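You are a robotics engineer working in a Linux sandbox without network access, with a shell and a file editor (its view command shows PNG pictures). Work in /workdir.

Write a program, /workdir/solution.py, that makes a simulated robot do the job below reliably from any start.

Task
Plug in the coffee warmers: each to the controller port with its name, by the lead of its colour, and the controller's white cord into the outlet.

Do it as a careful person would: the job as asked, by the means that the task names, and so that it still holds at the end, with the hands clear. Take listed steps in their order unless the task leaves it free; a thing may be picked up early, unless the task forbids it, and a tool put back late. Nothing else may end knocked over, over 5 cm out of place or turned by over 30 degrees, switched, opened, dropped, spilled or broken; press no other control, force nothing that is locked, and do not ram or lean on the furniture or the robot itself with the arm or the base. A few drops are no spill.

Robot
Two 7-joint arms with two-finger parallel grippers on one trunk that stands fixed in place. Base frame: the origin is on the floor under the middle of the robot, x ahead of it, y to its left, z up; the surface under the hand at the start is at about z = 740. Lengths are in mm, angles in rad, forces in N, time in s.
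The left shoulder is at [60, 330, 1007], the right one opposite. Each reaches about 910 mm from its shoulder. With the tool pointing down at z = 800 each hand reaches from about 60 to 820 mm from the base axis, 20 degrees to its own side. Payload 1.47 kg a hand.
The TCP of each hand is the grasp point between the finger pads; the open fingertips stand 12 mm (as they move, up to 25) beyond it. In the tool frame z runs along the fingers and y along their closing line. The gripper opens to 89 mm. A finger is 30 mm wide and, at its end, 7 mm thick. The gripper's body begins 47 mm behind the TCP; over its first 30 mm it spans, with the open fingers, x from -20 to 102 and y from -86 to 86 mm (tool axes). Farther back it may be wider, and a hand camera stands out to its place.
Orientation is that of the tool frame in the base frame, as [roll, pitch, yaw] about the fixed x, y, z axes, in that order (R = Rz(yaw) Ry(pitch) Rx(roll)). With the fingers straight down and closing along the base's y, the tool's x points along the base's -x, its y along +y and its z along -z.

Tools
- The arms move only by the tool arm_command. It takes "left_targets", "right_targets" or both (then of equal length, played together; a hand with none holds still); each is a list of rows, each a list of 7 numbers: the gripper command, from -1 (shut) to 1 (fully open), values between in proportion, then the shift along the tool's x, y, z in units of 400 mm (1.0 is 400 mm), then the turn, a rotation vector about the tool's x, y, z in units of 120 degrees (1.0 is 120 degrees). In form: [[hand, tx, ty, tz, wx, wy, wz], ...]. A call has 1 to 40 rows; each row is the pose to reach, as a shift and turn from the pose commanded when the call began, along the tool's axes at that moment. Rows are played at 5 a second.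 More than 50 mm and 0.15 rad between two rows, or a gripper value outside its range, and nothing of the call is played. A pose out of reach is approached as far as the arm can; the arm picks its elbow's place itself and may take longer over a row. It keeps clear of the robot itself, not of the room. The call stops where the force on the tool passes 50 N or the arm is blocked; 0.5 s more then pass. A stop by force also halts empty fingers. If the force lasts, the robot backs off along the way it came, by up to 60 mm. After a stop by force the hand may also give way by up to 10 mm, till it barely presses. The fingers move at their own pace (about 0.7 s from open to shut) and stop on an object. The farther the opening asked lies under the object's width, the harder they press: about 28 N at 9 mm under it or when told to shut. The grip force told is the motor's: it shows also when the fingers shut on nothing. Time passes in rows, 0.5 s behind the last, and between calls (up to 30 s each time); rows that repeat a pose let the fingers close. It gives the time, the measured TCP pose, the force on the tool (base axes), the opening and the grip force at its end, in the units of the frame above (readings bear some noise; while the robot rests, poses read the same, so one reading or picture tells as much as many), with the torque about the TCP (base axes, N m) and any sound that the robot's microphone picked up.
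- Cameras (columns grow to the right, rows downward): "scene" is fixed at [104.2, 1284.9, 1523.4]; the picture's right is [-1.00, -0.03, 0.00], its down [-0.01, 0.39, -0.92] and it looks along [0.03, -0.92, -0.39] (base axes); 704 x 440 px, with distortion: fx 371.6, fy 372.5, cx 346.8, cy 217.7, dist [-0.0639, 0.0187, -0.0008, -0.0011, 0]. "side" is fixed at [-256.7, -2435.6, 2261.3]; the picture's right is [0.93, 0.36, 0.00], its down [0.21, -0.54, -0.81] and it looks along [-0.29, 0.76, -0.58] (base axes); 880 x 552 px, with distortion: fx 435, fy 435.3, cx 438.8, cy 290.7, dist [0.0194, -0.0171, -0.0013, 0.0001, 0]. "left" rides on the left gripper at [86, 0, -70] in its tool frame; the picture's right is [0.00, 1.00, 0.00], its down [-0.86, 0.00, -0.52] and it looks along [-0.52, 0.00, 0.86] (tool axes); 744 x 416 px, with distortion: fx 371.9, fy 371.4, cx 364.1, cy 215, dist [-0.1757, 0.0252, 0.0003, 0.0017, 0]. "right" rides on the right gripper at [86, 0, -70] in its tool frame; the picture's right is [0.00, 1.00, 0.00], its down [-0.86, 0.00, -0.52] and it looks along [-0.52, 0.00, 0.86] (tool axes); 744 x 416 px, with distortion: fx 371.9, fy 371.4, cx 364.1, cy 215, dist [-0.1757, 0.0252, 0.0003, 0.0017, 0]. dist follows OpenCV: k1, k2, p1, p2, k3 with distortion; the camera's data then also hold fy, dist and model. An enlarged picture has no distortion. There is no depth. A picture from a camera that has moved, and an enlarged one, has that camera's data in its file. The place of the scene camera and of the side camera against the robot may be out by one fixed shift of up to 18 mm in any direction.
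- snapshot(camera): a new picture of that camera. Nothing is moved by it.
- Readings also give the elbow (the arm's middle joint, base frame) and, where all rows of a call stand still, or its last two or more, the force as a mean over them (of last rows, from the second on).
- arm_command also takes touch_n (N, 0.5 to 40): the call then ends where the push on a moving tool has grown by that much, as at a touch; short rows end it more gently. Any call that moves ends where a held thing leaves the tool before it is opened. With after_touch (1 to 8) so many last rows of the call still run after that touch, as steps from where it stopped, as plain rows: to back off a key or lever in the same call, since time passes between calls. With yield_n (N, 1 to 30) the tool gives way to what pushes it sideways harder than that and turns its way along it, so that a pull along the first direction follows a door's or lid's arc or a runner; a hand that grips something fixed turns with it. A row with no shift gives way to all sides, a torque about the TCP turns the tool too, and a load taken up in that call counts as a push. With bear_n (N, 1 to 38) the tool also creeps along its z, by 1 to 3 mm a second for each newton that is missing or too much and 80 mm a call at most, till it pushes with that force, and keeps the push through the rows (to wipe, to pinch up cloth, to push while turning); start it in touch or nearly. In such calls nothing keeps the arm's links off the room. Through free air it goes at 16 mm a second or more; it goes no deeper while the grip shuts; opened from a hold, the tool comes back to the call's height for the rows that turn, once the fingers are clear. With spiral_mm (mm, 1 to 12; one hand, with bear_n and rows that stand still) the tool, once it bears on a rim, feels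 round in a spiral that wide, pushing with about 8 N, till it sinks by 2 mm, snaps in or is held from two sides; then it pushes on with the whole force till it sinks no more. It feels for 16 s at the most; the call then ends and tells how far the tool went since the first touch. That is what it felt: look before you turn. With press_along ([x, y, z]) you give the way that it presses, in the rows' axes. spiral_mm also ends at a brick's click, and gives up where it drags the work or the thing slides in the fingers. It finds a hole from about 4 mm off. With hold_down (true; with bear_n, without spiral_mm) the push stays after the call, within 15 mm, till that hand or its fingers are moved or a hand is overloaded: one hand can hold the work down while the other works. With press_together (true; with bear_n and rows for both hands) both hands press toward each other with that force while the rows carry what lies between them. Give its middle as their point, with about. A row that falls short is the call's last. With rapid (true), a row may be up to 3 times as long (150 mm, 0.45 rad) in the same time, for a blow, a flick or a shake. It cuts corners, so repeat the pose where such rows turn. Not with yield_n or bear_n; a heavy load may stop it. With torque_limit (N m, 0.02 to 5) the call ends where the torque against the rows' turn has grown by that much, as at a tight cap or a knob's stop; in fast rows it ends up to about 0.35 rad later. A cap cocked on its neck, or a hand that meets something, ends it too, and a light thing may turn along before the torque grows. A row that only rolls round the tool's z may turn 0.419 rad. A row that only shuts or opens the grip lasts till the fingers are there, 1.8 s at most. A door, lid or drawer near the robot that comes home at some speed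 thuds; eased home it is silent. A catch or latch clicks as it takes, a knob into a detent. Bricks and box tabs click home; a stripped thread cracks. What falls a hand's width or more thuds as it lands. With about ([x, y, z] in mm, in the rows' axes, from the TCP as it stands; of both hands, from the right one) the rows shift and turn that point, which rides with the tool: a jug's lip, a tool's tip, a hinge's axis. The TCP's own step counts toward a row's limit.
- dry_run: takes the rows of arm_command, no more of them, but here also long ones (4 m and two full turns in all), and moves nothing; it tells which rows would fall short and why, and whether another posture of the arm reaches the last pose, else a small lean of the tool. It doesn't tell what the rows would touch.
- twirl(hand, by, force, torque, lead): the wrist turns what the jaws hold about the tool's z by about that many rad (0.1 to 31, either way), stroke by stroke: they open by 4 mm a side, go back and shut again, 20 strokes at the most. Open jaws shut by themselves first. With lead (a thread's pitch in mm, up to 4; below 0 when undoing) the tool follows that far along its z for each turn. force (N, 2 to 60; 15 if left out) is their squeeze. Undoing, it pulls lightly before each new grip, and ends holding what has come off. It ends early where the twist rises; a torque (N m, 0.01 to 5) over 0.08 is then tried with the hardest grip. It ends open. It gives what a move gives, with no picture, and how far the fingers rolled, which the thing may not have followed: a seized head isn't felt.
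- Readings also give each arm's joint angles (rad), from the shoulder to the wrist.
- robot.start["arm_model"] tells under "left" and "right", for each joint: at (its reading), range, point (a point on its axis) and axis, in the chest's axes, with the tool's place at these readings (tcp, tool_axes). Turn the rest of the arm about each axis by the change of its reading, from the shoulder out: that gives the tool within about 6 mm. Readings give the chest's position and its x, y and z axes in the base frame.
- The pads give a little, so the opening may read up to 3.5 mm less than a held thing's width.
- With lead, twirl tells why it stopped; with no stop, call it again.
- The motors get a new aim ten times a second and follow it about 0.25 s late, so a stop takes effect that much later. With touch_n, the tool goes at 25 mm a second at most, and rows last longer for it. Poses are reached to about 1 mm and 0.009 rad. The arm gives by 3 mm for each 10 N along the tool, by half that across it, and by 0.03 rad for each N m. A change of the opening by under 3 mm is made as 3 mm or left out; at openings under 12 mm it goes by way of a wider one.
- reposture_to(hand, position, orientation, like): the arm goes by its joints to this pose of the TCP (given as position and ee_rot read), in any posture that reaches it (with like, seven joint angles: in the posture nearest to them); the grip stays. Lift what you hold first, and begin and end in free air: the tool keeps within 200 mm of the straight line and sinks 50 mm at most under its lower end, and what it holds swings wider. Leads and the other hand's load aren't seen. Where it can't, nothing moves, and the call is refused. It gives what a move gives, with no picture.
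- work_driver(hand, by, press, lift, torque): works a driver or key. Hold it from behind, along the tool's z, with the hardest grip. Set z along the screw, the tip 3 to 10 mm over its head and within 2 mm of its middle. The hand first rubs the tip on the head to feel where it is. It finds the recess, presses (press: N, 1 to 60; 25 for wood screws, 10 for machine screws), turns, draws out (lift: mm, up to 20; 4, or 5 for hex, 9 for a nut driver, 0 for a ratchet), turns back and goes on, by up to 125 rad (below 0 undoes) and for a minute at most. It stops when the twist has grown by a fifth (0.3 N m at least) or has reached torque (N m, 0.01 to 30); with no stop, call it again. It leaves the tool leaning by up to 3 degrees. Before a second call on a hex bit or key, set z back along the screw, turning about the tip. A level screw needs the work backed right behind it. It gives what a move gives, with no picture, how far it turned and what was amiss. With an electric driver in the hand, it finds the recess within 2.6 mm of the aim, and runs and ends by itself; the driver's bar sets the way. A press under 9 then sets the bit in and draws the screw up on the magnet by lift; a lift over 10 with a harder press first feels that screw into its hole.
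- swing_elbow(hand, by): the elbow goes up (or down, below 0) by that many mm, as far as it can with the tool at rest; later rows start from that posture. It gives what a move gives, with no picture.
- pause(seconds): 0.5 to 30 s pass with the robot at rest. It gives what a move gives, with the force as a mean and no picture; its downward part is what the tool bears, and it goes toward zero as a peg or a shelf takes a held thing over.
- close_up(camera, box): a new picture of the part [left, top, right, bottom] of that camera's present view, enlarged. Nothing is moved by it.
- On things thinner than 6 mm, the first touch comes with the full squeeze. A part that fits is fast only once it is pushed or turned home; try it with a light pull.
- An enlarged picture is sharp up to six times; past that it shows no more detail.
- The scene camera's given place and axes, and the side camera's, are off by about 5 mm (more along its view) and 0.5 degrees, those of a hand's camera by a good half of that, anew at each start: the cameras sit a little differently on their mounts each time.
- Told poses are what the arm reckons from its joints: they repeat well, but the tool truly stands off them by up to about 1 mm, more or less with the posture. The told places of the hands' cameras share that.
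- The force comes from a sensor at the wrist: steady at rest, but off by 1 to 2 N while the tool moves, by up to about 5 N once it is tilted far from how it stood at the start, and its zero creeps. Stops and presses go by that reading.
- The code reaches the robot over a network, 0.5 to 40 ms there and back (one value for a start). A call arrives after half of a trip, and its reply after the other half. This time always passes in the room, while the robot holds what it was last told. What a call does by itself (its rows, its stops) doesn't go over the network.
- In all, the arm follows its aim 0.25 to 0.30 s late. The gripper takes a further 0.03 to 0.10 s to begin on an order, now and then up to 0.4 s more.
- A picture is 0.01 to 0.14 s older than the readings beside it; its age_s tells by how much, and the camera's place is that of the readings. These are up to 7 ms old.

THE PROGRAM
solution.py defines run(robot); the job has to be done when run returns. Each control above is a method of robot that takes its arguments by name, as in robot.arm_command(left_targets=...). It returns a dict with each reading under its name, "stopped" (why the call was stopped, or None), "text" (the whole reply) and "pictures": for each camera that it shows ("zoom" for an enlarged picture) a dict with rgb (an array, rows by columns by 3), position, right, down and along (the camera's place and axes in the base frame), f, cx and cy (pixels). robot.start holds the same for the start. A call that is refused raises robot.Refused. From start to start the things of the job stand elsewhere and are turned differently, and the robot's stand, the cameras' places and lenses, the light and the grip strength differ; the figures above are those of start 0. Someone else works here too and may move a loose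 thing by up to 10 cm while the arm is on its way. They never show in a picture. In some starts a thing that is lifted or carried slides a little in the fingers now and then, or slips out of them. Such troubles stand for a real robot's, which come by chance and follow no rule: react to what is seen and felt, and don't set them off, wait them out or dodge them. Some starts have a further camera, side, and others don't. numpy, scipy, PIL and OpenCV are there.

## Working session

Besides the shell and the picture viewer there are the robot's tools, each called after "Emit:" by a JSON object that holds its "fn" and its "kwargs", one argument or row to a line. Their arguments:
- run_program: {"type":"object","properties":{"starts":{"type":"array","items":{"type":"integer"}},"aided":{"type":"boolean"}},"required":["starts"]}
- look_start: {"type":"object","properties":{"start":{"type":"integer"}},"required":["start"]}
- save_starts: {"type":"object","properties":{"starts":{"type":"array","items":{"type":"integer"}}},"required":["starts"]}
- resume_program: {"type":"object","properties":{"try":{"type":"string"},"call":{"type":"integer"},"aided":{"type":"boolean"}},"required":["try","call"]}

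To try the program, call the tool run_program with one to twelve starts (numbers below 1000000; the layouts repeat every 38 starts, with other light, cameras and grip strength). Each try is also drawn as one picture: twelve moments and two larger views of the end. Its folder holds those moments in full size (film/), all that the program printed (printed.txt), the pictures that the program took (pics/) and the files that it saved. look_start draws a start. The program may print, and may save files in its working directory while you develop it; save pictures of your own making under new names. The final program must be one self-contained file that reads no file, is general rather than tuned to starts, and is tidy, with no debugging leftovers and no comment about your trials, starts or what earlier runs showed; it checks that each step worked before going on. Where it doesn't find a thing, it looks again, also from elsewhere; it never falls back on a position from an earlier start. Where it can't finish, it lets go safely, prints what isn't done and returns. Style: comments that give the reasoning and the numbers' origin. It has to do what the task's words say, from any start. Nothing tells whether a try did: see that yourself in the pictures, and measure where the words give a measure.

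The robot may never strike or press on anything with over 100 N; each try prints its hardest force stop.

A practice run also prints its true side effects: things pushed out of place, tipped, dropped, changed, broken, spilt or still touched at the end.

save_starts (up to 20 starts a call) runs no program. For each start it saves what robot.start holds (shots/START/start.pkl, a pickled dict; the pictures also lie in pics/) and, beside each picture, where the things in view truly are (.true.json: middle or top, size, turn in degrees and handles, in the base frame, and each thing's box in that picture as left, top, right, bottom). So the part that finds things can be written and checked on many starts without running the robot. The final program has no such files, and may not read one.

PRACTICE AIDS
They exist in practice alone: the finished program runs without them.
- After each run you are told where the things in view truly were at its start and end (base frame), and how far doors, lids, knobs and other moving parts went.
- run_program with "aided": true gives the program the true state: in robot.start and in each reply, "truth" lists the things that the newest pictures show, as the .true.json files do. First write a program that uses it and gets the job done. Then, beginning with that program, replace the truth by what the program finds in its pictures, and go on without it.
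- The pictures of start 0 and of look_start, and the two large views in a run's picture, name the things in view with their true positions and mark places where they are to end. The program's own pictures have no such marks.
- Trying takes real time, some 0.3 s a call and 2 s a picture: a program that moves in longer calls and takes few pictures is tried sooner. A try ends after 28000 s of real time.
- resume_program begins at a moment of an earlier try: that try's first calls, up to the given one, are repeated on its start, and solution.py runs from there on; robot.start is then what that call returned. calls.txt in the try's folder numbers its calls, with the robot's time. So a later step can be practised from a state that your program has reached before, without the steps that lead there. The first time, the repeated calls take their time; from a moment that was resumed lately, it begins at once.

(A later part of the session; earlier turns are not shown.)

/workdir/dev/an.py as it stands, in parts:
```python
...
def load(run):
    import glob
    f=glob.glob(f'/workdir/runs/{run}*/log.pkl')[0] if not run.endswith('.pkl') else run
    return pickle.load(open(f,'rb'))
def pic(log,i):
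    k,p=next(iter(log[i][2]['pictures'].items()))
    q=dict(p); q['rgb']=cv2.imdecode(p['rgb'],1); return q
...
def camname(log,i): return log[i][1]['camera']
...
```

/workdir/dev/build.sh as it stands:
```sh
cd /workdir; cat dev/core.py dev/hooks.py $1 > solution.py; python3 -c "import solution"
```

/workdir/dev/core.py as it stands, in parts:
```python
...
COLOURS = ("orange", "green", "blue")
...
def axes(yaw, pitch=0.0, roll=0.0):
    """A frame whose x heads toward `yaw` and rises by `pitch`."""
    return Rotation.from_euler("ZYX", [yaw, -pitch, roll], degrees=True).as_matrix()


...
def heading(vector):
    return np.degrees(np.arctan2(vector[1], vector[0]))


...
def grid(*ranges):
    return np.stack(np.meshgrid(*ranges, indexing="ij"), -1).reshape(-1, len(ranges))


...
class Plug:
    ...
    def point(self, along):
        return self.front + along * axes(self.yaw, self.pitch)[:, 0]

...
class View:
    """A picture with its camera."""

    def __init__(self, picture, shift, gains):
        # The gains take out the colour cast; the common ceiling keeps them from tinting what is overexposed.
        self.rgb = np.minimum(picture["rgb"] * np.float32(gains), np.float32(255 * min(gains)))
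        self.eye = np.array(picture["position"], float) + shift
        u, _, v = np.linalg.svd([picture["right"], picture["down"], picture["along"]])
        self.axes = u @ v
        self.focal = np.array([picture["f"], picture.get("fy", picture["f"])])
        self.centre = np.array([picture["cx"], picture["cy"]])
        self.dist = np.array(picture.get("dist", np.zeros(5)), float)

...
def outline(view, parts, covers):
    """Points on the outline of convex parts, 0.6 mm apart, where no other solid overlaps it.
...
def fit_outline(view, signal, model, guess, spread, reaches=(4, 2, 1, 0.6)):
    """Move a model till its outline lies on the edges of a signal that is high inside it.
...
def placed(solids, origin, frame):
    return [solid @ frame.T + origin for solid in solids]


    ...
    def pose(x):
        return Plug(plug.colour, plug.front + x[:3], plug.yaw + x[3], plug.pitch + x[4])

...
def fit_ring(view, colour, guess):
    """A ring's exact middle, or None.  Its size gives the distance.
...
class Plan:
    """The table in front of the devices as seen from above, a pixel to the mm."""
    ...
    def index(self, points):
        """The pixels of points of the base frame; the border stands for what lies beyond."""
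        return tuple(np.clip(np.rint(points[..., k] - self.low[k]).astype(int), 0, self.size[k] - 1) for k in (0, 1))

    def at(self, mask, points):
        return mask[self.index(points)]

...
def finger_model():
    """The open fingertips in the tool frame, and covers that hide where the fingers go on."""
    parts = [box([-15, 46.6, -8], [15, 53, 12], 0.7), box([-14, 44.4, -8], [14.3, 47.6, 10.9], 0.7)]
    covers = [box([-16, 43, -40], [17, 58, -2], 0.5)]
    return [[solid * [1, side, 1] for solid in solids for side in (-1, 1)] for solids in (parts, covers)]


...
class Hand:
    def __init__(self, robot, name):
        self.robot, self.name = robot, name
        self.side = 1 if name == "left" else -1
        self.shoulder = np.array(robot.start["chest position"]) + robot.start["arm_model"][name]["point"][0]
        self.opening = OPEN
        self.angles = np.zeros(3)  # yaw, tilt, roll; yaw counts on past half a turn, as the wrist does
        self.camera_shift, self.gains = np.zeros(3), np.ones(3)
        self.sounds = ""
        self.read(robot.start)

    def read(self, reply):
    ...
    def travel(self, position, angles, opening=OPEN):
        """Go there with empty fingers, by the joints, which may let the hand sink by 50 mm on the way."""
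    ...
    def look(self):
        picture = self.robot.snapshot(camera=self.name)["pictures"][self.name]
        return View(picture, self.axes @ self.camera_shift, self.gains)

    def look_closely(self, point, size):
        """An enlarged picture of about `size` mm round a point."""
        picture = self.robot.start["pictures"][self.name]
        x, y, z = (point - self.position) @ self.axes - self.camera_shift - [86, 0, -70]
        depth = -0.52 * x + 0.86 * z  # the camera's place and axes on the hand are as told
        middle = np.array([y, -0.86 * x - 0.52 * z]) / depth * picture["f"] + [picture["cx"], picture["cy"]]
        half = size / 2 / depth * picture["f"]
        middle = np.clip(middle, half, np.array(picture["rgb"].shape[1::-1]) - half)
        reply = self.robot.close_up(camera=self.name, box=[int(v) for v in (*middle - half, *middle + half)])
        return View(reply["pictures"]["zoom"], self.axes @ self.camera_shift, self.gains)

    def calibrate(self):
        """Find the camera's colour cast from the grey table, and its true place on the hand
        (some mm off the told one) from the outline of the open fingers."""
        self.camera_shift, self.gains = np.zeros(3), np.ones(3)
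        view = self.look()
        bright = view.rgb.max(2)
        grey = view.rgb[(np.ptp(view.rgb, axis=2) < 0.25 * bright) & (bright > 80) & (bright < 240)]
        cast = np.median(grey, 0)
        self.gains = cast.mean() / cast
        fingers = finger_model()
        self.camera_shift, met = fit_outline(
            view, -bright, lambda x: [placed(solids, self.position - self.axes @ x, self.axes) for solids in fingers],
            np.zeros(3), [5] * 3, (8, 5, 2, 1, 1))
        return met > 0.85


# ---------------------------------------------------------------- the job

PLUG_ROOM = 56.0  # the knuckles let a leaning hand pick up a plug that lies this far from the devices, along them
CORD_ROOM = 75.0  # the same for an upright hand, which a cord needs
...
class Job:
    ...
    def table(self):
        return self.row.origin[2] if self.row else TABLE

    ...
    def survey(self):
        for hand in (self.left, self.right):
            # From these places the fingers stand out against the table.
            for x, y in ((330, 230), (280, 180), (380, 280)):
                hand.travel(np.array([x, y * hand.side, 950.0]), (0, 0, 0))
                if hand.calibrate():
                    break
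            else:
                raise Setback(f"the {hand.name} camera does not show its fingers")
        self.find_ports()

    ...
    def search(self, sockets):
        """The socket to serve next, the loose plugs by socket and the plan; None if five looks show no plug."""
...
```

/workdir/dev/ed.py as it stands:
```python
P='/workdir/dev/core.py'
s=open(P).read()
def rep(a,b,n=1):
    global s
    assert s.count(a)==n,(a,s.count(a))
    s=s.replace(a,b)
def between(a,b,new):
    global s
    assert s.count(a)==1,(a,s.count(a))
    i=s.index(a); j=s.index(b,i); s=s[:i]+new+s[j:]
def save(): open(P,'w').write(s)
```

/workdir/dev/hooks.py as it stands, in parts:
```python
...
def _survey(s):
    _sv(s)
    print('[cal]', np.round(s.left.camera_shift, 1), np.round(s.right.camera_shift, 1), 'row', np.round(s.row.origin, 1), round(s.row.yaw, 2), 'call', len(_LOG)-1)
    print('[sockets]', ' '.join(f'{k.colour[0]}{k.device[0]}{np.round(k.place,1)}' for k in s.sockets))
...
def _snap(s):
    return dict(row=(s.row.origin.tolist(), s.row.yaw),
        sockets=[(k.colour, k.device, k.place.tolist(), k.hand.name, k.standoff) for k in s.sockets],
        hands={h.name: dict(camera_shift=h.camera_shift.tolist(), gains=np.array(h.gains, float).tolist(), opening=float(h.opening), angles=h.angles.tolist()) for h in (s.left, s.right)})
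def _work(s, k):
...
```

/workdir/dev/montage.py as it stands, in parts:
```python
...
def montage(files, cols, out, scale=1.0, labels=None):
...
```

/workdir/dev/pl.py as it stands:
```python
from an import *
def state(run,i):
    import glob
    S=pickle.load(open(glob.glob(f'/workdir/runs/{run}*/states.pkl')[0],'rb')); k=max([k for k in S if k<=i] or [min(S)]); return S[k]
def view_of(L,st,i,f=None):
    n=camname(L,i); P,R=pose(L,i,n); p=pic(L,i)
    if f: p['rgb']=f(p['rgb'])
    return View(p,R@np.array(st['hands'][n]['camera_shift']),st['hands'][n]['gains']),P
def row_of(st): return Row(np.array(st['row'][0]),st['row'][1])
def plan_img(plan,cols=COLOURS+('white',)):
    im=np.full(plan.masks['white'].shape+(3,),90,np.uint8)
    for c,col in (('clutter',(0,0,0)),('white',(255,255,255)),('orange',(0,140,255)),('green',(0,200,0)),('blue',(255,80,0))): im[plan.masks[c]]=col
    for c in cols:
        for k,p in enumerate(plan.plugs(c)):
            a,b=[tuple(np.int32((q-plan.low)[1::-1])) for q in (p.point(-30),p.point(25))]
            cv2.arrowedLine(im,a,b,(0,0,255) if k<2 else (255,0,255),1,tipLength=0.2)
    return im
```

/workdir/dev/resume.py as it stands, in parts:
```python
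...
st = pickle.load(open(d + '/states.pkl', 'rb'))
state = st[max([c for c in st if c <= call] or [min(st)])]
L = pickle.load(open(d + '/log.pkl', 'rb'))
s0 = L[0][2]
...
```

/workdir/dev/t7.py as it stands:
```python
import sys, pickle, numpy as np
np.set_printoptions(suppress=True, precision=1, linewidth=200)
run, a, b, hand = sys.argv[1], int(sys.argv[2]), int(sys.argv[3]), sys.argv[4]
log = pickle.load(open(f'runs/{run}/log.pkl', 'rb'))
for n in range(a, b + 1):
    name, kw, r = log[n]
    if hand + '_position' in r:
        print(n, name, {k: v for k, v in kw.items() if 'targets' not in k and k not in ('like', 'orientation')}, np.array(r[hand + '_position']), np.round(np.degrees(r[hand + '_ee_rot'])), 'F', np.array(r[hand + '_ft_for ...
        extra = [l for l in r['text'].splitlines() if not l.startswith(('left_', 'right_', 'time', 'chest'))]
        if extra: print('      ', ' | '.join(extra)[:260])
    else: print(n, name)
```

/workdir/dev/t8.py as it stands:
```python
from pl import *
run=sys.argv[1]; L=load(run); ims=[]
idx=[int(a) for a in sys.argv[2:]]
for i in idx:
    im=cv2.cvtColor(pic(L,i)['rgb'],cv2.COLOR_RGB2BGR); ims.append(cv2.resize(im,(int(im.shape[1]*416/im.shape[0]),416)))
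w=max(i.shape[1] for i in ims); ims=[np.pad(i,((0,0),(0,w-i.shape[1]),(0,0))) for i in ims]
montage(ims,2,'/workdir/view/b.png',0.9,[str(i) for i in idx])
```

```bash
cd /workdir; for d in runs/0{22,23,29,33,36}_*; do echo $d $(grep -h '\[cal\]' $d/trace.txt); done
```

```text
runs/022_start12 [cal] [ 1.5 2.2 -5. ] [ 1.3 -1.4 -1.6] row [699.7 -21.5 740.3] 0.15 call 39
runs/022_start13 [cal] [-1.3 1.1 3.2] [-2.1 1.7 3. ] row [650.4 28.7 740. ] 0.15 call 43
runs/022_start14 [cal] [ 2.3 -0.5 -1.5] [-1.2 -0.1 1.2] row [649.2 28. 739.7] 0.08 call 43
runs/022_start15 [cal] [ 4. 1.3 -0.3] [ 3.8 0.9 -2.6] row [698.8 177.8 739.9] 0.01 call 43
runs/022_start16 [cal] [-0.5 1. -1.9] [ 3.5 -0.9 -1. ] row [700.1 77.4 740.2] 0.12 call 43
runs/022_start17 [cal] [ 1.8 1. -1.5] [ 4. -1.4 -2.1] row [699.6 77.4 740.2] -0.04 call 43
runs/022_start18 [cal] [-2.5 -2.9 1.6] [ 1.3 -1.2 -2.7] row [699.7 177.6 740.3] 0.14 call 43
runs/022_start19 [cal] [-2.9 2.2 7.9] [ 4.5 1.5 -0.3] row [648.6 77.7 739.8] 0.02 call 43
runs/023_start42 [cal] [-1.1 0.4 2.2] [-0.9 3.9 4. ] row [699.7 77.7 740. ] 0.07 call 43
runs/023_start44 [cal] [-4. 3.1 -0.2] [ 2.2 1.6 -0.6] row [650. 77.5 740.5] 0.0 call 43
runs/023_start48 [cal] [ 2.7 -1.4 -1.5] [-2.8 0.8 3.3] row [700.6 77.8 740.5] 0.08 call 43
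runs/023_start50 [cal] [ 0.7 -1.9 -3.9] [ 3. 2.1 -4.8] row [698.5 -22.6 739.8] 0.05 call 39
runs/023_start52 [cal] [-1.2 0.5 -0.6] [ 1.3 -1.7 0.2] row [649.8 27.3 740.6] -0.02 call 43
runs/023_start54 [cal] [0.7 3.2 0.3] [ 3.2 -0.5 -8.5] row [699.2 77.5 739.9] 0.1 call 43
runs/023_start55 [cal] [-3.8 -1.7 4.6] [-3.2 2.1 -3.8] row [699.2 77.8 739.7] 0.08 call 43
runs/023_start56 [cal] [-0.2 -2.3 3.2] [-0.6 -1.2 -2.2] row [699.5 177.8 740.3] 0.13 call 43
runs/029_start80 [cal] [ 1.5 -0.8 2.6] [-0.4 -5. -3. ] row [699.6 78.4 739.7] -0.0 call 43
runs/029_start81 [cal] [1.4 2.7 4.2] [-2.8 -4.8 4. ] row [649.3 77.8 740.5] 0.12 call 43
runs/029_start82 [cal] [-2.2 0.1 -0.9] [ 0. -1.7 1.5] row [649.5 78.1 740.5] 0.09 call 43
runs/029_start85 [cal] [-0.5 1.9 -2.4] [-0.7 -0.5 4. ] row [649.9 -22. 740.2] 0.3 call 39
runs/029_start86 [cal] [ 2.8 1.5 -6.5] [-2.2 0.3 -0.2] row [698.9 77.1 739.4] 0.11 call 43
runs/029_start88 [cal] [0.2 0.1 2.3] [ 1.3 1.5 -1.6] row [700. -22.2 740. ] 0.1 call 39
runs/029_start89 [cal] [-0.5 -1. 0.2] [ 4.4 1.4 -6.9] row [649. 27.9 740. ] 0.01 call 43
runs/029_start90 [cal] [ 2. -0.8 -2.8] [ 4.1 2.1 -1.1] row [649.8 27.2 740.2] 0.11 call 43
runs/029_start91 [cal] [-1.6 -1.7 -0.5] [ 2.1 0.9 -3.4] row [699.7 178.4 740.9] 0.11 call 43
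runs/029_start92 [cal] [ 1.7 -0.2 -2.4] [ 2.6 -2.6 1.8] row [699.4 78.2 740.8] -0.01 call 43
runs/029_start93 [cal] [-0.5 2. 1.2] [-1.2 1.7 1. ] row [700.4 76.8 740.1] 0.01 call 43
runs/029_start94 [cal] [ 2.9 -3.3 -1.6] [-1.9 3.1 2.4] row [699. 177.6 739.7] 0.15 call 43
runs/033_start114 [cal] [-2.9 -1.3 3.5] [ 3.9 -1.6 1.5] row [700. 128.1 740. ] 0.02 call 43
runs/033_start115 [cal] [ 1.1 -0.3 2.1] [-1.6 2.2 -2.1] row [649.2 178.2 739.6] 0.12 call 43
runs/033_start116 [cal] [-3.1 0.3 -3.1] [-1.1 1. 3.4] row [649.3 128.6 740. ] 0.19 call 43
runs/033_start118 [cal] [-0.8 0.7 0.3] [-0.2 -1.4 4.7] row [699.8 78.1 740.3] 0.09 call 43
runs/033_start119 [cal] [-0.3 1. -0.9] [ 5.4 1.9 -1.2] row [649. 78.7 739.8] 0.2 call 43
runs/033_start120 [cal] [ 2.5 -1.3 -2.2] [3. 0.5 0.9] row [649.6 77.9 740.4] 0.12 call 43
runs/033_start121 [cal] [ 3.7 -0.3 1.5] [ 4.5 -1.9 1.9] row [699.8 27.9 740.6] 0.23 call 43
runs/033_start124 [cal] [ 3.2 -0.9 4.9] [-0.6 0.8 -0.5] row [700. 77.7 739.9] 0.11 call 43
runs/033_start126 [cal] [ 6.6 0.9 -10.1] [ 4.8 -0.8 -5.9] row [699.4 -22.1 740. ] 0.1 call 39
runs/033_start130 [cal] [ 2.8 0.3 -5. ] [-4.3 -1.9 -2.9] row [699.2 77.5 739.9] 0.14 call 43
runs/033_start131 [cal] [ 2.1 -1.8 -9.2] [-1.3 -3.8 -0.6] row [699.3 77.9 739.5] 0.05 call 43
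runs/033_start132 [cal] [ 1. 2.7 -3.6] [-0.5 0. -0.2] row [700. 177.7 740.5] 0.09 call 43
runs/036_start122 [cal] [-0.4 0.9 -0.9] [-1.3 -1.4 5.9] row [699.3 27.8 740.1] 0.08 call 43
runs/036_start127 [cal] [ 2. 2.4 -2.1] [ 2.6 -1.6 0.2] row [648.6 28.1 740.1] 0.05 call 39
runs/036_start156 [cal] [1.9 0.2 0.6] [ 1.4 -0.6 -1.4] row [699. 77.7 739.6] 0.09 call 43
runs/036_start158
runs/036_start159 [cal] [-2.2 -0.4 -2.3] [ 4.5 0.4 -3.8] row [699.2 28.3 740. ] 0.16 call 43
runs/036_start164 [cal] [ 3. 0. -4.] [ 2.1 0.4 -5.3] row [698.7 -22.3 739.7] 0.11 call 39
runs/036_start169 [cal] [ 0.3 0.7 -6.6] [ 4.6 2. -3.5] row [699.3 78. 740.2] 0.17 call 43
runs/036_start170 [cal] [-2.5 -1.4 -0.2] [-0.9 0.7 -0.9] row [699.3 178. 740.1] 0.06 call 43
```

```bash
cd /workdir; cat > dev/t13.py <<'E'
from pl import *
import core, glob, os
from multiprocessing import Pool
class V2(View):
    def __init__(s,p,R,m,g):
        View.__init__(s,p,R@m[:3],g); s.axes=s.axes@Rotation.from_rotvec(R@m[3:],degrees=True).as_matrix().T
def cal(L,i,spread):
    n=camname(L,i); P,R=pose(L,i,n); view=View(pic(L,i),np.zeros(3),np.ones(3)); bright=view.rgb.max(2)
    grey = view.rgb[(np.ptp(view.rgb, axis=2) < 0.25 * bright) & (bright > 80) & (bright < 240)]
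    cast=np.median(grey,0); fingers=finger_model()
    def model(x):
        T=Rotation.from_rotvec(R@x[3:],degrees=True).as_matrix().T
        return [placed(s,view.eye+T@(P-R@x[:3]-view.eye),T@R) for s in fingers]
    x,met=fit_outline(view,-bright,model,np.zeros(6),spread,(8,5,2,1,1))
    return x,met,cast.mean()/cast
SP={'shift':[5]*3+[1e-4]*3,'r.3':[5]*3+[.3]*3,'r.3s3':[3]*3+[.3]*3,'r.15':[3]*3+[.15]*3,'r.6':[5]*3+[.6]*3}
def one(d):
    L=pickle.load(open(d+'/log.pkl','rb'))[:50]
    snaps=[i for i,l in enumerate(L) if l[0]=='snapshot']
    first={}
    for i in snaps: first.setdefault(camname(L,i),i)
    out={}
    try: S=pickle.load(open(d+'/states.pkl','rb')); st=S[min(S)]; end=min(S)
    except Exception: st=None
    for name,sp in SP.items():
        c={n:cal(L,i,sp) for n,i in first.items()}
        pl={}
        if st:
            zooms=[i for i,l in enumerate(L[:end+1]) if l[0]=='close_up']
            socks=sorted(st['sockets'][:6],key=lambda s:-s[2][1])
            if len(zooms)==6:
                for k,(i,s) in enumerate(zip(zooms,socks)):
                    n=camname(L,i); P,R=pose(L,i,n)
                    pl[k]=fit_ring(V2(pic(L,i),R,c[n][0],c[n][2]),s[0],np.array(s[2]))
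        out[name]=(c,pl)
    return os.path.basename(d),out
if __name__=='__main__':
    ds=sorted(sum([glob.glob(f'/workdir/runs/{r}_*') for r in ('022','023','029','033','036')],[]))
    with Pool(2) as p: res=dict(p.map(one,ds))
    pickle.dump(res,open('/tmp/cal.pkl','wb'))
E
time dev/py dev/t13.py; cat > dev/t14.py <<'E'
from pl import *
res=pickle.load(open('/tmp/cal.pkl','rb'))
off=np.array([603,443,283,136,68,0.])
for name in next(iter(res.values())):
    mets=np.array([[o[name][0][n][1] for n in ('left','right')] for o in res.values()])
    xs=np.array([o[name][0][n][0] for o in res.values() for n in ('left','right')])
    E=[]
    for o in res.values():
        pl=o[name][1]
        if len(pl)==6 and all(p is not None for p in pl.values()):
            P=np.array([pl[k] for k in range(6)]); y0=(P[:,1]-off).mean()
            E.append(P-np.c_[np.full(6,round(P[:,0].mean()/50)*50),off+round((y0+178)/50)*50-178,np.full(6,780)])
    E=np.array(E)
    print(name,'met min',np.sort(mets.ravel())[:6],'x mean',xs.mean(0),'sd',xs.std(0))
    print('   n',len(E),'L mean',E[:,:3].mean((0,1)),'sd',E[:,:3].std((0,1)),'max',abs(E[:,:3]).max((0,1)),' R mean',E[:,3:].mean((0,1)),'sd',E[:,3:].std((0,1)),'max',abs(E[:,3:]).max((0,1)))
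print({k:(v[0]['right'][0],v[0]['right'][1]) for k,v in res['036_start158'].items()})
E
dev/py dev/t14.py
```

```text
shift met min [0.73 0.87 0.91 0.92 0.93 0.95] x mean [ 0.7   0.11 -0.74 -0.    0.    0.  ] sd [2.46 1.77 3.38 0.   0.   0.  ]
   n 47 L mean [-0.92  0.51  0.59] sd [0.57 0.56 0.47] max [2.23 2.38 2.18]  R mean [-0.13  0.18 -0.42] sd [0.63 0.56 0.46] max [1.55 1.75 1.57]
r.3 met min [0.95 0.96 0.98 0.98 0.99 0.99] x mean [ 0.72  0.09 -0.74 -0.01  0.   -0.  ] sd [2.44 1.75 3.37 0.09 0.02 0.1 ]
   n 47 L mean [-0.95  0.51  0.58] sd [0.56 0.56 0.47] max [2.24 2.32 2.2 ]  R mean [-0.16  0.19 -0.43] sd [0.62 0.55 0.45] max [1.57 1.76 1.54]
r.3s3 met min [0.95 0.95 0.98 0.99 0.99 0.99] x mean [ 0.72  0.09 -0.73 -0.01  0.   -0.  ] sd [2.43 1.69 3.33 0.09 0.04 0.1 ]
   n 47 L mean [-0.95  0.51  0.58] sd [0.55 0.56 0.47] max [2.24 2.33 2.19]  R mean [-0.16  0.19 -0.44] sd [0.6  0.54 0.45] max [1.58 1.77 1.54]
r.15 met min [0.92 0.95 0.96 0.98 0.98 0.98] x mean [ 0.72  0.11 -0.73 -0.    0.    0.  ] sd [2.44 1.75 3.36 0.05 0.01 0.05]
   n 47 L mean [-0.94  0.5   0.59] sd [0.56 0.56 0.47] max [2.25 2.34 2.18]  R mean [-0.14  0.18 -0.43] sd [0.62 0.55 0.46] max [1.56 1.75 1.57]
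r.6 met min [0.95 0.96 0.98 0.98 0.99 0.99] x mean [ 0.72  0.04 -0.75 -0.03  0.01 -0.01] sd [2.43 1.69 3.33 0.12 0.06 0.12]
   n 47 L mean [-0.97  0.54  0.58] sd [0.54 0.55 0.47] max [2.2  2.35 2.2 ]  R mean [-0.19  0.2  -0.44] sd [0.59 0.53 0.45] max [1.58 1.75 1.53]
{'shift': (array([-2.64,  2.89,  3.4 ,  0.  ,  0.  , -0.  ]), np.float64(0.7348484848484849)), 'r.3': (array([-2.2 ,  2.85,  3.42,  0.27,  0.01, -0.34]), np.float64(0.9924242424242424)), 'r.3s3': (array([-2.2 ,  2.76,  3.38,  0.24,  0.03, -0.37]), np.float64(0.9923664122137404)), 'r.15': (array([-2.14,  2.89,  3.39,  0.11,  0.01, -0.15]), np.float64(0.9772727272727273)), 'r.6': (array([-2.23,  2.74,  3.36,  0.3 ,  0.06, -0.45]), np.float64(0.9924242424242424))}
real	0m46.761s
user	1m29.574s
sys	0m0.832s
```

```bash
cd /workdir; cat > /tmp/e.py <<'E'
from ed import *
rep('''    def __init__(self, picture, shift, gains):
''','''    def __init__(self, picture, shift=np.zeros(3), turn=np.zeros(3), gains=np.ones(3)):
''')
rep('''    """A picture with its camera."""
''','''    """A picture with its camera, whose told pose is corrected by a shift and a rotation vector."""
''')
rep('''        self.axes = u @ v
''','''        self.axes = Rotation.from_rotvec(turn, degrees=True).apply(u @ v)
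''')
rep('''        self.camera_shift, self.gains = np.zeros(3), np.ones(3)
        self.sounds = ""
''','''        self.mount = np.zeros((2, 3))  # the camera's shift and turn from its told pose, in the tool's axes
        self.gains = np.ones(3)
        self.calibrated = 0.0  # the share of the fingers' outline that these were found from
        self.sounds = ""
''')
rep('''        return View(picture, self.axes @ self.camera_shift, self.gains)
''','''        return View(picture, *self.mount @ self.axes.T, self.gains)
''')
rep('''self.axes - self.camera_shift - [86''','''self.axes - self.mount[0] - [86''')
rep('''View(reply["pictures"]["zoom"], self.axes @ self.camera_shift, self.gains)''','''View(reply["pictures"]["zoom"], *self.mount @ self.axes.T, self.gains)''')
between('''    def calibrate(self):''','''

# ---------------------------------------------------------------- the job''','''    def calibrate(self):
        """Find the camera's colour cast from the grey table, and its true pose on the hand from the
        outline of the open fingers; the told one is out by some mm and up to half a degree."""
        view = View(self.robot.snapshot(camera=self.name)["pictures"][self.name])
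        bright = view.rgb.max(2)
        grey = view.rgb[(np.ptp(view.rgb, axis=2) < 0.25 * bright) & (bright > 80) & (bright < 240)]
        cast = np.median(grey, 0)
        fingers = finger_model()

        def model(x):
            # To the camera, its own shift and turn look like the opposite ones of the fingers.
            back = Rotation.from_rotvec(-self.axes @ x[3:], degrees=True).as_matrix()
            origin = view.eye + back @ (self.position - self.axes @ x[:3] - view.eye)
            return [placed(solids, origin, back @ self.axes) for solids in fingers]

        mount, met = fit_outline(view, -bright, model, np.zeros(6), [5] * 3 + [0.5] * 3, (8, 5, 2, 1, 1))
        if met > self.calibrated:
            self.mount, self.gains, self.calibrated = mount.reshape(2, 3), cast.mean() / cast, met
''')
rep('''            # From these places the fingers stand out against the table.
            for x, y in ((330, 230), (280, 180), (380, 280)):
                hand.travel(np.array([x, y * hand.side, 950.0]), (0, 0, 0))
                if hand.calibrate():
                    break
            else:
                raise''','''            # From these places the fingers stand out against the table; a good fit meets nearly all their outline.
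            for x, y in ((330, 230), (280, 180), (380, 280)):
                if hand.calibrated < 0.9:
                    hand.travel(np.array([x, y * hand.side, 950.0]), (0, 0, 0))
                    hand.calibrate()
            if hand.calibrated < 0.6:
                raise''')
save()
E
dev/py /tmp/e.py
python - <<'E'
import re
p='/workdir/dev/hooks.py'; s=open(p).read()
s=s.replace("np.round(s.left.camera_shift, 1), np.round(s.right.camera_shift, 1)","np.round(s.left.mount.ravel(), 1), np.round(s.right.mount.ravel(), 1), round(s.left.calibrated, 2), round(s.right.calibrated, 2)")
s=s.replace("camera_shift=h.camera_shift.tolist()","mount=h.mount.tolist()")
open(p,'w').write(s)
p='/workdir/dev/pl.py'; s=open(p).read()
s=s.replace("    return View(p,R@np.array(st['hands'][n]['camera_shift']),st['hands'][n]['gains']),P","    h=st['hands'][n]; m=np.array(h['mount'] if 'mount' in h else [h['camera_shift'],[0,0,0]])\n    return View(p,*m@R.T,h['gains']),P")
open(p,'w').write(s)
p='/workdir/dev/resume.py'; s=open(p).read()
s=s.replace("L = pickle.load(open(d + '/log.pkl', 'rb'))","for h in state['hands'].values():\n    if 'camera_shift' in h: h['mount'] = [h.pop('camera_shift'), [0.0, 0.0, 0.0]]\nL = pickle.load(open(d + '/log.pkl', 'rb'))",1)
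open(p,'w').write(s)
E
grep -n camera_shift dev/*.py | grep -v core_; cat > dev/t15.py <<'E'
from pl import *
# replay calibrate through the real class
for run,i in (('036_start158',6),('036_start158',3),('033_start126',3)):
    L=load(run); n=camname(L,i)
    class R:
        start=L[0][2]
        def snapshot(s,camera): return {'pictures':{camera:pic(L,i)}}
    h=Hand(R(),n); h.position,h.axes=pose(L,i,n); h.calibrate(); print(run,n,h.mount.ravel(),h.calibrated,h.gains)
    v=h.look(); parts,cov=[placed(s,h.position,h.axes) for s in finger_model()]
    x,met=fit_outline(v,-v.rgb.max(2),lambda x:[placed(s,h.position+x,h.axes) for s in finger_model()],np.zeros(3),[5]*3,(1,1)); print('  residual shift',x,met)
E
dev/py dev/t15.py
```

```text
dev/held.py:17:            D.append(dict(name=f'{os.path.basename(d)}:{i}',view=View(pic(L,i),R@np.array(h['camera_shift']),h['gains']),p=p,R=R,w=w,mains=w>20,prior=np.array([f[0]+o[0],0,f[2]+o[2]]),pitch=pitch,t=t,hand=n))
dev/pl.py:8:    h=st['hands'][n]; m=np.array(h['mount'] if 'mount' in h else [h['camera_shift'],[0,0,0]])
dev/resume.py:8:    if 'camera_shift' in h: h['mount'] = [h.pop('camera_shift'), [0.0, 0.0, 0.0]]
dev/stress_plan.py:19:            v=View(p,R@np.array(st['hands'][nme]['camera_shift']),st['hands'][nme]['gains']); row=row_of(st)
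dev/stress_white.py:11:        v=View(p,R@np.array(st['hands']['right']['camera_shift']),st['hands']['right']['gains']); row=row_of(st)
dev/t2.py:31:            v=View(p,R@np.array(st['hands'][n]['camera_shift']),st['hands'][n]['gains'])
dev/t3.py:6:    n=camname(L,i); P,R=pose(L,i,n); v=View(pic(L,i),R@np.array(st['hands'][n]['camera_shift']),st['hands'][n]['gains'])
036_start158 right [-2.23  2.77  3.39  0.3   0.05 -0.42] 0.9924242424242424 [0.96 1.01 1.03]
  residual shift [0. 0. 0.] 1.0
036_start158 left [ 1.26  2.39 -6.93 -0.02 -0.06 -0.07] 1.0 [0.97 1.02 1.01]
  residual shift [ 0.   -0.   -0.01] 1.0
033_start126 left [  6.59   0.75 -10.12   0.19  -0.03  -0.27] 1.0 [0.96 0.99 1.06]
  residual shift [ 0.02 -0.   -0.03] 1.0
```

```bash
cd /workdir; grep -n -B12 -A3 "shut to 0" runs/036_start164/trace.txt | cut -c1-200
```

```text
57-    [touch 211] 0.1 angles [87.3  0.  -0. ]
58-    [comb 211] orange [10. -0.] open 19.0
59-    [inject 222] drop in move 3 at [612. 205. 821.]
60-setback: injected drop
61-[call 224]
62-      rank orange gap 91 y 227 yaw 31 [0, 1, 0, 0, 0, 15]
63-      rank green gap 129 y 233 yaw 80 [0, 1, 0, 1, 1, 5]
64-      rank blue gap 71 y 345 yaw 88 [0, 1, 0, 1, 0, 0]
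65-    [lying 229] [627.  240.4 745.5] yaw 32.7 pitch 0.0 met 0.96 [0.94, 0.5, 0.96, 0.26] 
66-    [lying 233] [628.1 239.4 746.2] yaw 30.7 pitch -1.8 met 0.97 [0.97, 0.96, 0.66, 0.38, 0.96, 0.96, 0.78, 0.37] 
67-    [touch 239] -0.2 angles [ 30.7   0.  -10. ]
68-    [comb 239] orange [49.  0.] open 0
69:setback: the fingers shut to 0.0 mm on the orange plug
70-[call 244]
71-      rank orange gap 124 y 235 yaw 60 [0, 1, 1, 0, 0, 0]
72-      rank green gap 145 y 225 yaw 72 [0, 1, 0, 0, 3, 50]
--
76-    [touch 259] -0.6 angles [73.8  0.  -0. ]
77-    [comb 259] green [50.  0.] open 0
78-    [inject 266] drop in move 2 at [557. 225. 812.]
79-setback: injected drop
80-[call 268]
81-      rank orange gap 111 y 224 yaw 51 [0, 1, 0, 0, 0, 50]
82-      rank green gap 184 y 214 yaw 92 [0, 1, 0, 1, 3, 0]
83-      rank blue gap 87 y 317 yaw 82 [0, 1, 0, 1, 0, 0]
84-    [lying 273] [601.9 243.3 745.7] yaw 53.4 pitch 2.1 met 0.95 [0.95, 0.94, 0.93, 0.26] 
85-    [lying 277] [603.2 242.1 746.1] yaw 52.0 pitch -0.9 met 0.97 [0.97, 0.96, 0.53, 0.36, 0.95, 0.96, 0.7, 0.36] 
86-    [touch 283] -0.9 angles [52.  0. -0.]
87-    [comb 283] orange [49. -8.] open 0
88:setback: the fingers shut to 0.0 mm on the orange plug
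89-[call 288]
90-      rank orange gap 146 y 238 yaw 68 [0, 1, 0, 0, 0, 50]
91-      rank green gap 184 y 214 yaw 91 [0, 1, 0, 1, 4, 0]
```

```bash
cd /workdir; python dev/t7.py 036_start164 236 244 left; python dev/t7.py 036_start164 280 288 left; dev/py dev/t8.py 036_start164 229 232 233 249 273 277 293
```

```text
236 arm_command {'touch_n': 6} [650.2 256.4 784.5] [-170.   -0. -149.] F [ 0.2 -0.6 -0.8] w 0.0 J [-0.75, 0.93, 1.01, 1.76, -0.84, 0.85, -2.03] None
       left joints allow a turn about the tool's z of: [1.222, -6.109]
237 arm_command {} [650.3 256.3 783.6] [-170.   -0. -150.] F [ 0.  -0.9 -0.7] w 0.0 J [-0.75, 0.94, 1.01, 1.76, -0.84, 0.85, -2.04] None
       left joints allow a turn about the tool's z of: [1.222, -6.109]
238 arm_command {} [650.2 256.3 783.6] [-170.   -0. -150.] F [ 0.  -0.9 -0.6] w 0.0 J [-0.75, 0.94, 1.01, 1.76, -0.84, 0.85, -2.04] None
       left joints allow a turn about the tool's z of: [1.222, -6.109]
239 arm_command {'touch_n': 3} [650.1 257.2 765.9] [-170.    0. -149.] F [ 0.4 -0.7 -0.5] w 0.0 J [-0.74, 0.97, 0.99, 1.76, -0.88, 0.83, -2.01] stopped in row 22 (left hand): the force on the tool changed by as much as was asked; the commanded pose now lies on the row's line, as far along as the tool got
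       left joints allow a turn about the tool's z of: [1.222, -6.109] | stopped in row 22 (left hand): the force on the tool changed by as much as was asked; the commanded pose now lies on the row's line, as far along as the tool got
240 arm_command {'touch_n': 8} [649.7 257.4 768.8] [-170.    0. -149.] F [ 0.2 -0.6 -0.5] w 0.0 J [-0.74, 0.96, 1.0, 1.76, -0.88, 0.83, -2.01] None
       left joints allow a turn about the tool's z of: [1.222, -6.109]
241 arm_command {} [649.7 256.9 770.2] [-170.    0. -149.] F [ 0.3 -1.2  2.2] w 22.0 J [-0.74, 0.96, 1.0, 1.76, -0.88, 0.83, -2.01] None
       left joints allow a turn about the tool's z of: [1.222, -6.109]
242 arm_command {'touch_n': 8} [608.4 233.3 770.7] [-170.    0. -149.] F [2.  0.  3.3] w 21.6 J [-0.79, 0.88, 1.02, 1.94, -0.9, 0.75, -1.92] None
       left joints allow a turn about the tool's z of: [1.222, -6.109]
243 arm_command {} [608.3 233.3 770.6] [-170.    0. -149.] F [2.2 0.1 3.3] w 22.0 J [-0.79, 0.88, 1.02, 1.94, -0.9, 0.75, -1.92] None
       left joints allow a turn about the tool's z of: [1.222, -6.109]
244 arm_command {} [607.2 232.7 767.9] [-170.    0. -149.] F [0.  0.2 1. ] w 0.0 J [-0.78, 0.88, 1.01, 1.94, -0.9, 0.75, -1.91] None
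       left joints allow a turn about the tool's z of: [1.222, -6.109]
280 arm_command {} [626.2 259.1 814.2] [-180.    0. -128.] F [ 0.1 -0.5 -0.5] w 0.0 J [-0.74, 0.89, 1.1, 1.74, -0.89, 1.1, -1.58] None
       left joints allow a turn about the tool's z of: [1.571, -5.76]
281 arm_command {'touch_n': 6} [626.2 258.7 782.8] [-180.    0. -128.] F [ 0.3 -0.5 -0.4] w 0.0 J [-0.72, 0.95, 1.06, 1.75, -0.95, 1.06, -1.55] None
       left joints allow a turn about the tool's z of: [1.571, -5.76]
282 arm_command {} [626.2 258.7 782.9] [-180.    0. -128.] F [ 0.3 -0.5 -0.3] w 0.0 J [-0.72, 0.95, 1.06, 1.75, -0.95, 1.06, -1.54] None
       left joints allow a turn about the tool's z of: [1.571, -5.76]
283 arm_command {'touch_n': 3} [626.2 258.8 764.1] [-180.    0. -128.] F [ 0.2 -0.4  0. ] w 0.0 J [-0.7, 0.97, 1.03, 1.75, -0.98, 1.03, -1.53] stopped in row 21 (left hand): the force on the tool changed by as much as was asked; the commanded pose now lies on the row's line, as far along as the tool got
       left joints allow a turn about the tool's z of: [1.571, -5.76] | stopped in row 21 (left hand): the force on the tool changed by as much as was asked; the commanded pose now lies on the row's line, as far along as the tool got
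284 arm_command {'touch_n': 8} [619.8 264.  765.4] [-180.    0. -128.] F [ 0.4 -0.5 -0.8] w 0.0 J [-0.73, 0.96, 1.04, 1.78, -0.97, 1.02, -1.53] None
       left joints allow a turn about the tool's z of: [1.571, -5.76]
285 arm_command {} [620.1 263.8 765.1] [-180.    0. -128.] F [ 0.2 -0.5 -0.2] w 22.0 J [-0.73, 0.96, 1.04, 1.78, -0.97, 1.02, -1.53] None
       left joints allow a turn about the tool's z of: [1.571, -5.76]
286 arm_command {'touch_n': 8} [589.6 224.5 765.1] [-180.    0. -128.] F [ 0.5 -0.6 -0.3] w 22.0 J [-0.71, 0.9, 1.05, 1.89, -0.97, 0.97, -1.43] None
       left joints allow a turn about the tool's z of: [1.745, -5.76]
287 arm_command {} [589.7 224.5 765. ] [-180.    0. -128.] F [ 0.5 -0.3  1.8] w 22.0 J [-0.71, 0.9, 1.05, 1.88, -0.97, 0.98, -1.43] None
       left joints allow a turn about the tool's z of: [1.745, -5.76]
288 arm_command {} [589.4 224.7 764.1] [-180.    0. -128.] F [ 0.1 -0.6  0.1] w 0.0 J [-0.71, 0.91, 1.05, 1.88, -0.97, 0.98, -1.43] None
       left joints allow a turn about the tool's z of: [1.745, -5.76]
```

View /workdir/view/b.png

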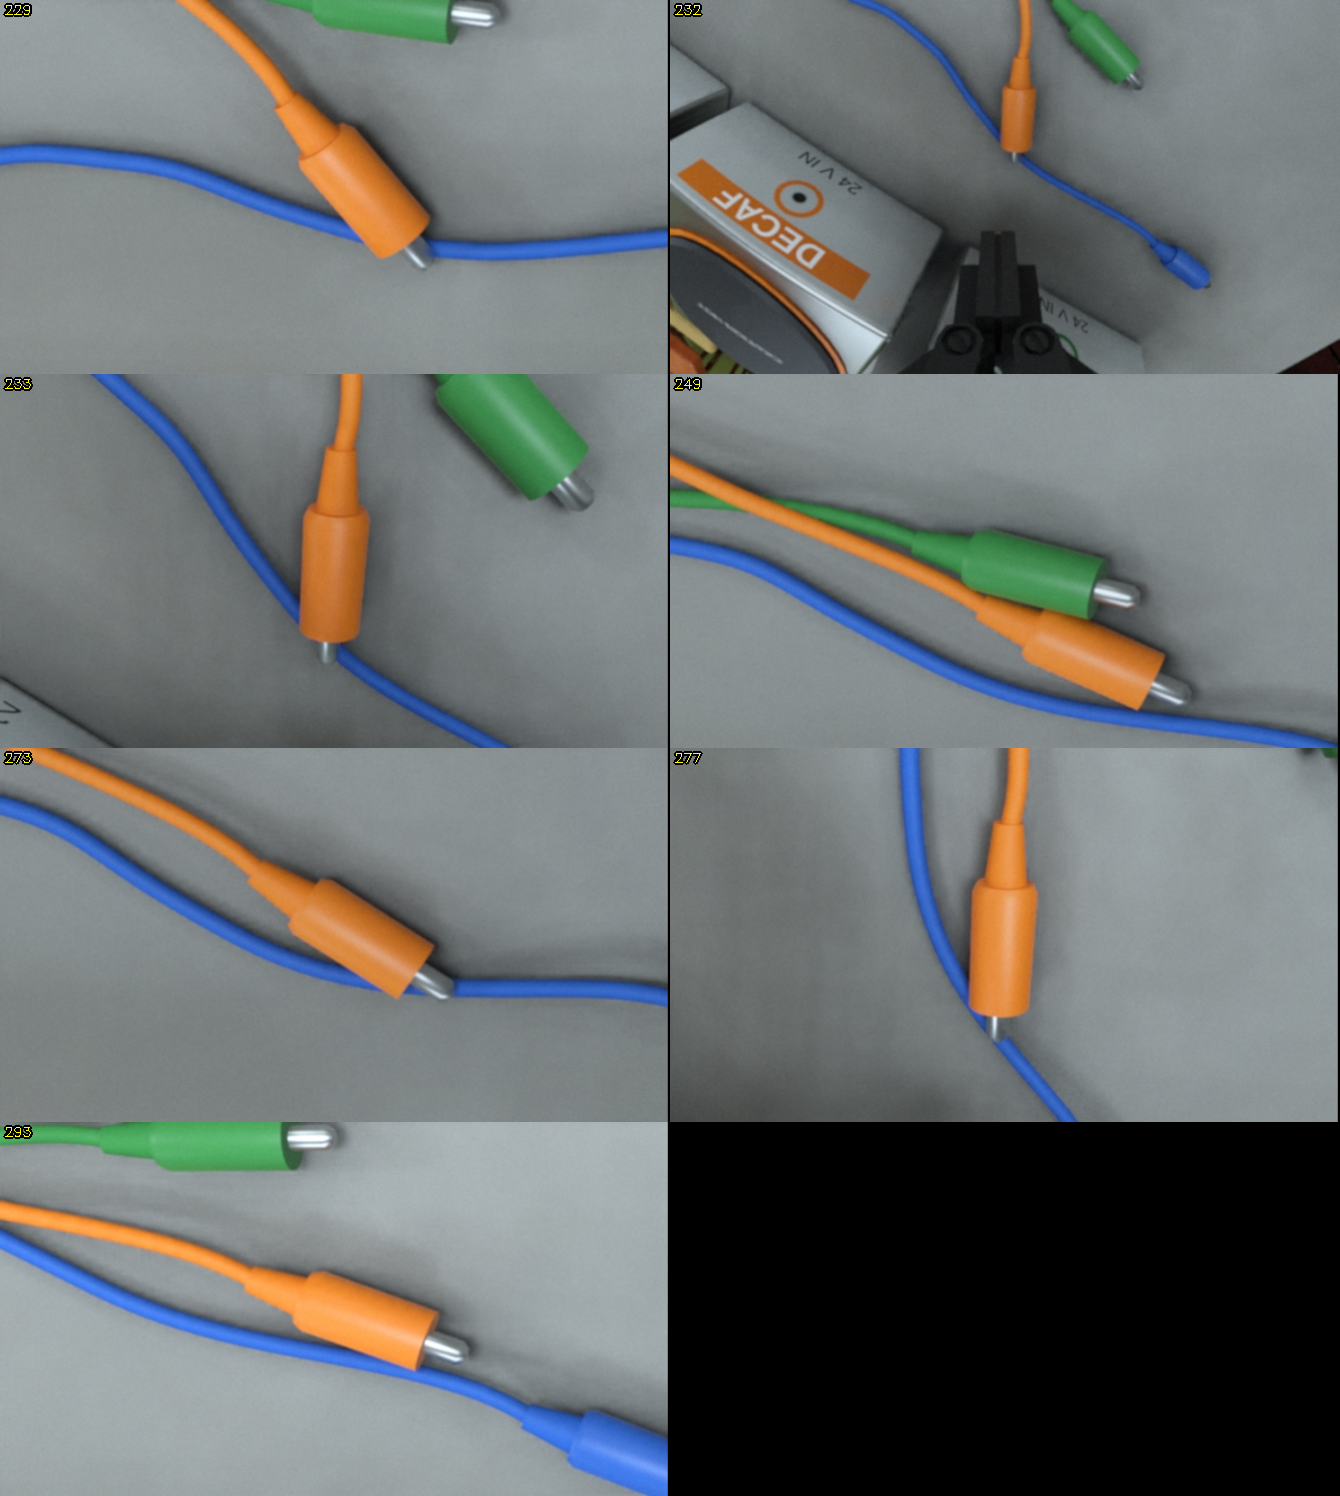

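```bash
cd /workdir; cat > dev/t16.py <<'E'
from pl import *
import glob,re,os
def crosses(plan,colour,start,end):
    frame=axes(heading(end-start)); along=np.arange(np.linalg.norm(end-start))
    sides=[start+grid(along,[side],[0])@frame.T for side in (-9,9)]
    return [c for c in COLOURS if c!=colour and all(plan.at(plan.masks[c],s).any() for s in sides)]
for f in sorted(glob.glob('/workdir/runs/0[23]*/trace.txt')):
    d=os.path.dirname(f); T=open(f).read().splitlines(); L=None
    if int(os.path.basename(d)[:3])<22 or not any('[cal]' in l for l in T): continue
    for k,l in enumerate(T):
        m=re.search(r'\[comb (\d+)\] (\w+) \[\s*(\S+)\s+(\S+)\s*\] open (\S+)',l)
        if not m or float(m[3])<25: continue
        ly=[re.search(r'\[lying (\d+)\] \[(.*?)\] yaw (\S+)',x) for x in T[:k]]; ly=[x for x in ly if x]
        if L is None: L=pickle.load(open(d+'/log.pkl','rb'))
        st=state(os.path.basename(d),int(m[1])); row=row_of(st)
        plug=Plug(m[2],np.array(ly[-1][2].split(),float),float(ly[-1][3]))
        i=max(j for j in range(int(ly[-2][1])) if L[j][0]=='snapshot')
        v,P=view_of(L,st,i); plan=Plan(v,row,np.array([510.,P[1]]),(520,900),5.0)
        landing=plug.grip+axes(plug.yaw)@[float(m[3]),float(m[4]),0]
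        print(os.path.basename(d),m[1],m[2],m[3],m[4],crosses(plan,m[2],plug.point(-6),landing),'|',T[k+1].strip()[:70])
E
dev/py dev/t16.py
```

```text
029_start80 196 blue 40. -0. [] | [behind 206] [ 1.4 -0.2  1.   0.6] strength 0.43
029_start82 74 orange 50. 12. [] | [behind 84] [-0.1  0.4  0.7  1. ] strength 0.48
029_start82 157 blue 49. -0. [] | [behind 167] [-0.4  0.5  0.6  1.2] strength 0.42
029_start82 204 orange 50. 4. [] | [behind 214] [-1.8  0.5 -0.  -2.1] strength 0.35
029_start82 287 green 50. 12. [] | [behind 297] [-0.2  0.1  0.6 -1. ] strength 0.44
029_start86 56 green 50. 0. [] | [behind 66] [1.8 0.3 0.9 0.5] strength 0.42
029_start94 191 blue 50. -0. [] | [behind 201] [ 2.8  0.4  0.8 -1.8] strength 0.48
033_start118 156 blue 35. -0. [] | [behind 166] [-0.9 -0.3  6.3 23.1] strength 0.41
033_start118 224 blue 25. 0. [] | [behind 234] [-0.5 -0.1  0.2  0.1] strength 0.44
033_start120 75 orange 49. 12. [] | [behind 85] [ 1.  -0.   1.1  1. ] strength 0.51
033_start121 231 blue 35. -0. [] | [behind 241] [1.  0.  0.6 0.4] strength 0.43
033_start121 275 orange 49. -0. [] | [behind 285] [2.  0.2 0.  0.6] strength 0.46
033_start124 57 green 50. -0. [] | [behind 67] [ 2.5  0.2  1.3 -0.1] strength 0.45
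033_start131 72 green 50. 12. [] | [behind 82] [0.2 0.6 1.4 0.1] strength 0.41
033_start132 241 blue 49. 0. [] | [behind 251] [ 0.9 -0.2  0.5  0.7] strength 0.49
036_start156 196 blue 40. -0. [] | [behind 206] [ 1.  -0.1  0.2 -0.1] strength 0.43
036_start159 281 blue 45. 0. [] | [behind 291] [ 0.2 -0.   0.8 -1. ] strength 0.43
036_start159 327 orange 45. -0. [] | [inject 335] drop in move 3 at [616. 243. 820.]
036_start164 239 orange 49. 0. [] | setback: the fingers shut to 0.0 mm on the orange plug
036_start164 259 green 50. 0. [] | [inject 266] drop in move 2 at [557. 225. 812.]
036_start164 283 orange 49. -8. [] | setback: the fingers shut to 0.0 mm on the orange plug
036_start164 303 orange 50. 8. [] | [behind 313] [0.9 0.1 0.4 0.7] strength 0.44
036_start169 74 green 50. 12. [] | [inject 83] drop in move 4 at [634. -42. 811.]
036_start170 212 blue 50. -0. [] | [inject 220] drop in move 3 at [620. 300. 819.]
```

```bash
cd /workdir; sed -i 's/crosses(plan,m\[2\],plug.point(-6),landing)/crosses(plan,m[2],plug.point(-15),landing),crosses(plan,m[2],plug.grip,landing)/' dev/t16.py; dev/py dev/t16.py | cut -c1-110
```

```text
029_start80 196 blue 40. -0. [] [] | [behind 206] [ 1.4 -0.2  1.   0.6] strength 0.43
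029_start82 74 orange 50. 12. [] [] | [behind 84] [-0.1  0.4  0.7  1. ] strength 0.48
029_start82 157 blue 49. -0. [] [] | [behind 167] [-0.4  0.5  0.6  1.2] strength 0.42
029_start82 204 orange 50. 4. [] [] | [behind 214] [-1.8  0.5 -0.  -2.1] strength 0.35
029_start82 287 green 50. 12. [] [] | [behind 297] [-0.2  0.1  0.6 -1. ] strength 0.44
029_start86 56 green 50. 0. [] [] | [behind 66] [1.8 0.3 0.9 0.5] strength 0.42
029_start94 191 blue 50. -0. [] [] | [behind 201] [ 2.8  0.4  0.8 -1.8] strength 0.48
033_start118 156 blue 35. -0. [] [] | [behind 166] [-0.9 -0.3  6.3 23.1] strength 0.41
033_start118 224 blue 25. 0. [] [] | [behind 234] [-0.5 -0.1  0.2  0.1] strength 0.44
033_start120 75 orange 49. 12. [] [] | [behind 85] [ 1.  -0.   1.1  1. ] strength 0.51
033_start121 231 blue 35. -0. [] [] | [behind 241] [1.  0.  0.6 0.4] strength 0.43
033_start121 275 orange 49. -0. [] [] | [behind 285] [2.  0.2 0.  0.6] strength 0.46
033_start124 57 green 50. -0. [] [] | [behind 67] [ 2.5  0.2  1.3 -0.1] strength 0.45
033_start131 72 green 50. 12. [] [] | [behind 82] [0.2 0.6 1.4 0.1] strength 0.41
033_start132 241 blue 49. 0. [] [] | [behind 251] [ 0.9 -0.2  0.5  0.7] strength 0.49
036_start156 196 blue 40. -0. [] [] | [behind 206] [ 1.  -0.1  0.2 -0.1] strength 0.43
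036_start159 281 blue 45. 0. [] [] | [behind 291] [ 0.2 -0.   0.8 -1. ] strength 0.43
036_start159 327 orange 45. -0. [] [] | [inject 335] drop in move 3 at [616. 243. 820.]
036_start164 239 orange 49. 0. [] [] | setback: the fingers shut to 0.0 mm on the orange plug
036_start164 259 green 50. 0. [] [] | [inject 266] drop in move 2 at [557. 225. 812.]
036_start164 283 orange 49. -8. ['blue'] ['blue'] | setback: the fingers shut to 0.0 mm on the orange plug
036_start164 303 orange 50. 8. [] [] | [behind 313] [0.9 0.1 0.4 0.7] strength 0.44
036_start169 74 green 50. 12. [] [] | [inject 83] drop in move 4 at [634. -42. 811.]
036_start170 212 blue 50. -0. [] [] | [inject 220] drop in move 3 at [620. 300. 819.]
```

```bash
cd /workdir; cat > dev/t17.py <<'E'
from pl import *
L=load('036_start164'); st=state('036_start164',239); row=row_of(st)
print([(i,L[i][0]) for i in range(222,236)])
ims=[]
for i,front,yaw,off in ((228,[628.1,239.4,746],30.7,[49,0,0]),(272,[603.2,242.1,746],52,[49,-8,0])):
    v,P=view_of(L,st,i); plan=Plan(v,row,np.array([510.,P[1]]),(520,900),5.0)
    plug=Plug('orange',np.array(front),yaw); landing=plug.grip+axes(yaw)@off
    im=plan_img(plan,()); fr=axes(heading(landing-plug.grip))
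    for s in (-9,9):
        for p in plug.grip+grid(np.arange(0,49,2),[s],[0])@fr.T: im[plan.index(p)]=(0,0,255)
    a,b=plan.index(plug.front); ims.append(cv2.resize(im[a-70:a+70,b-70:b+70],None,fx=4,fy=4,interpolation=0))
montage(ims,2,'/workdir/view/b.png',1,['239','283'])
E
dev/py dev/t17.py
```

```text
[(222, 'arm_command'), (223, 'arm_command'), (224, 'arm_command'), (225, 'arm_command'), (226, 'reposture_to'), (227, 'arm_command'), (228, 'snapshot'), (229, 'close_up'), (230, 'reposture_to'), (231, 'arm_command'), (232, 'snapshot'), (233, 'close_up'), (234, 'arm_command'), (235, 'arm_command')]
```

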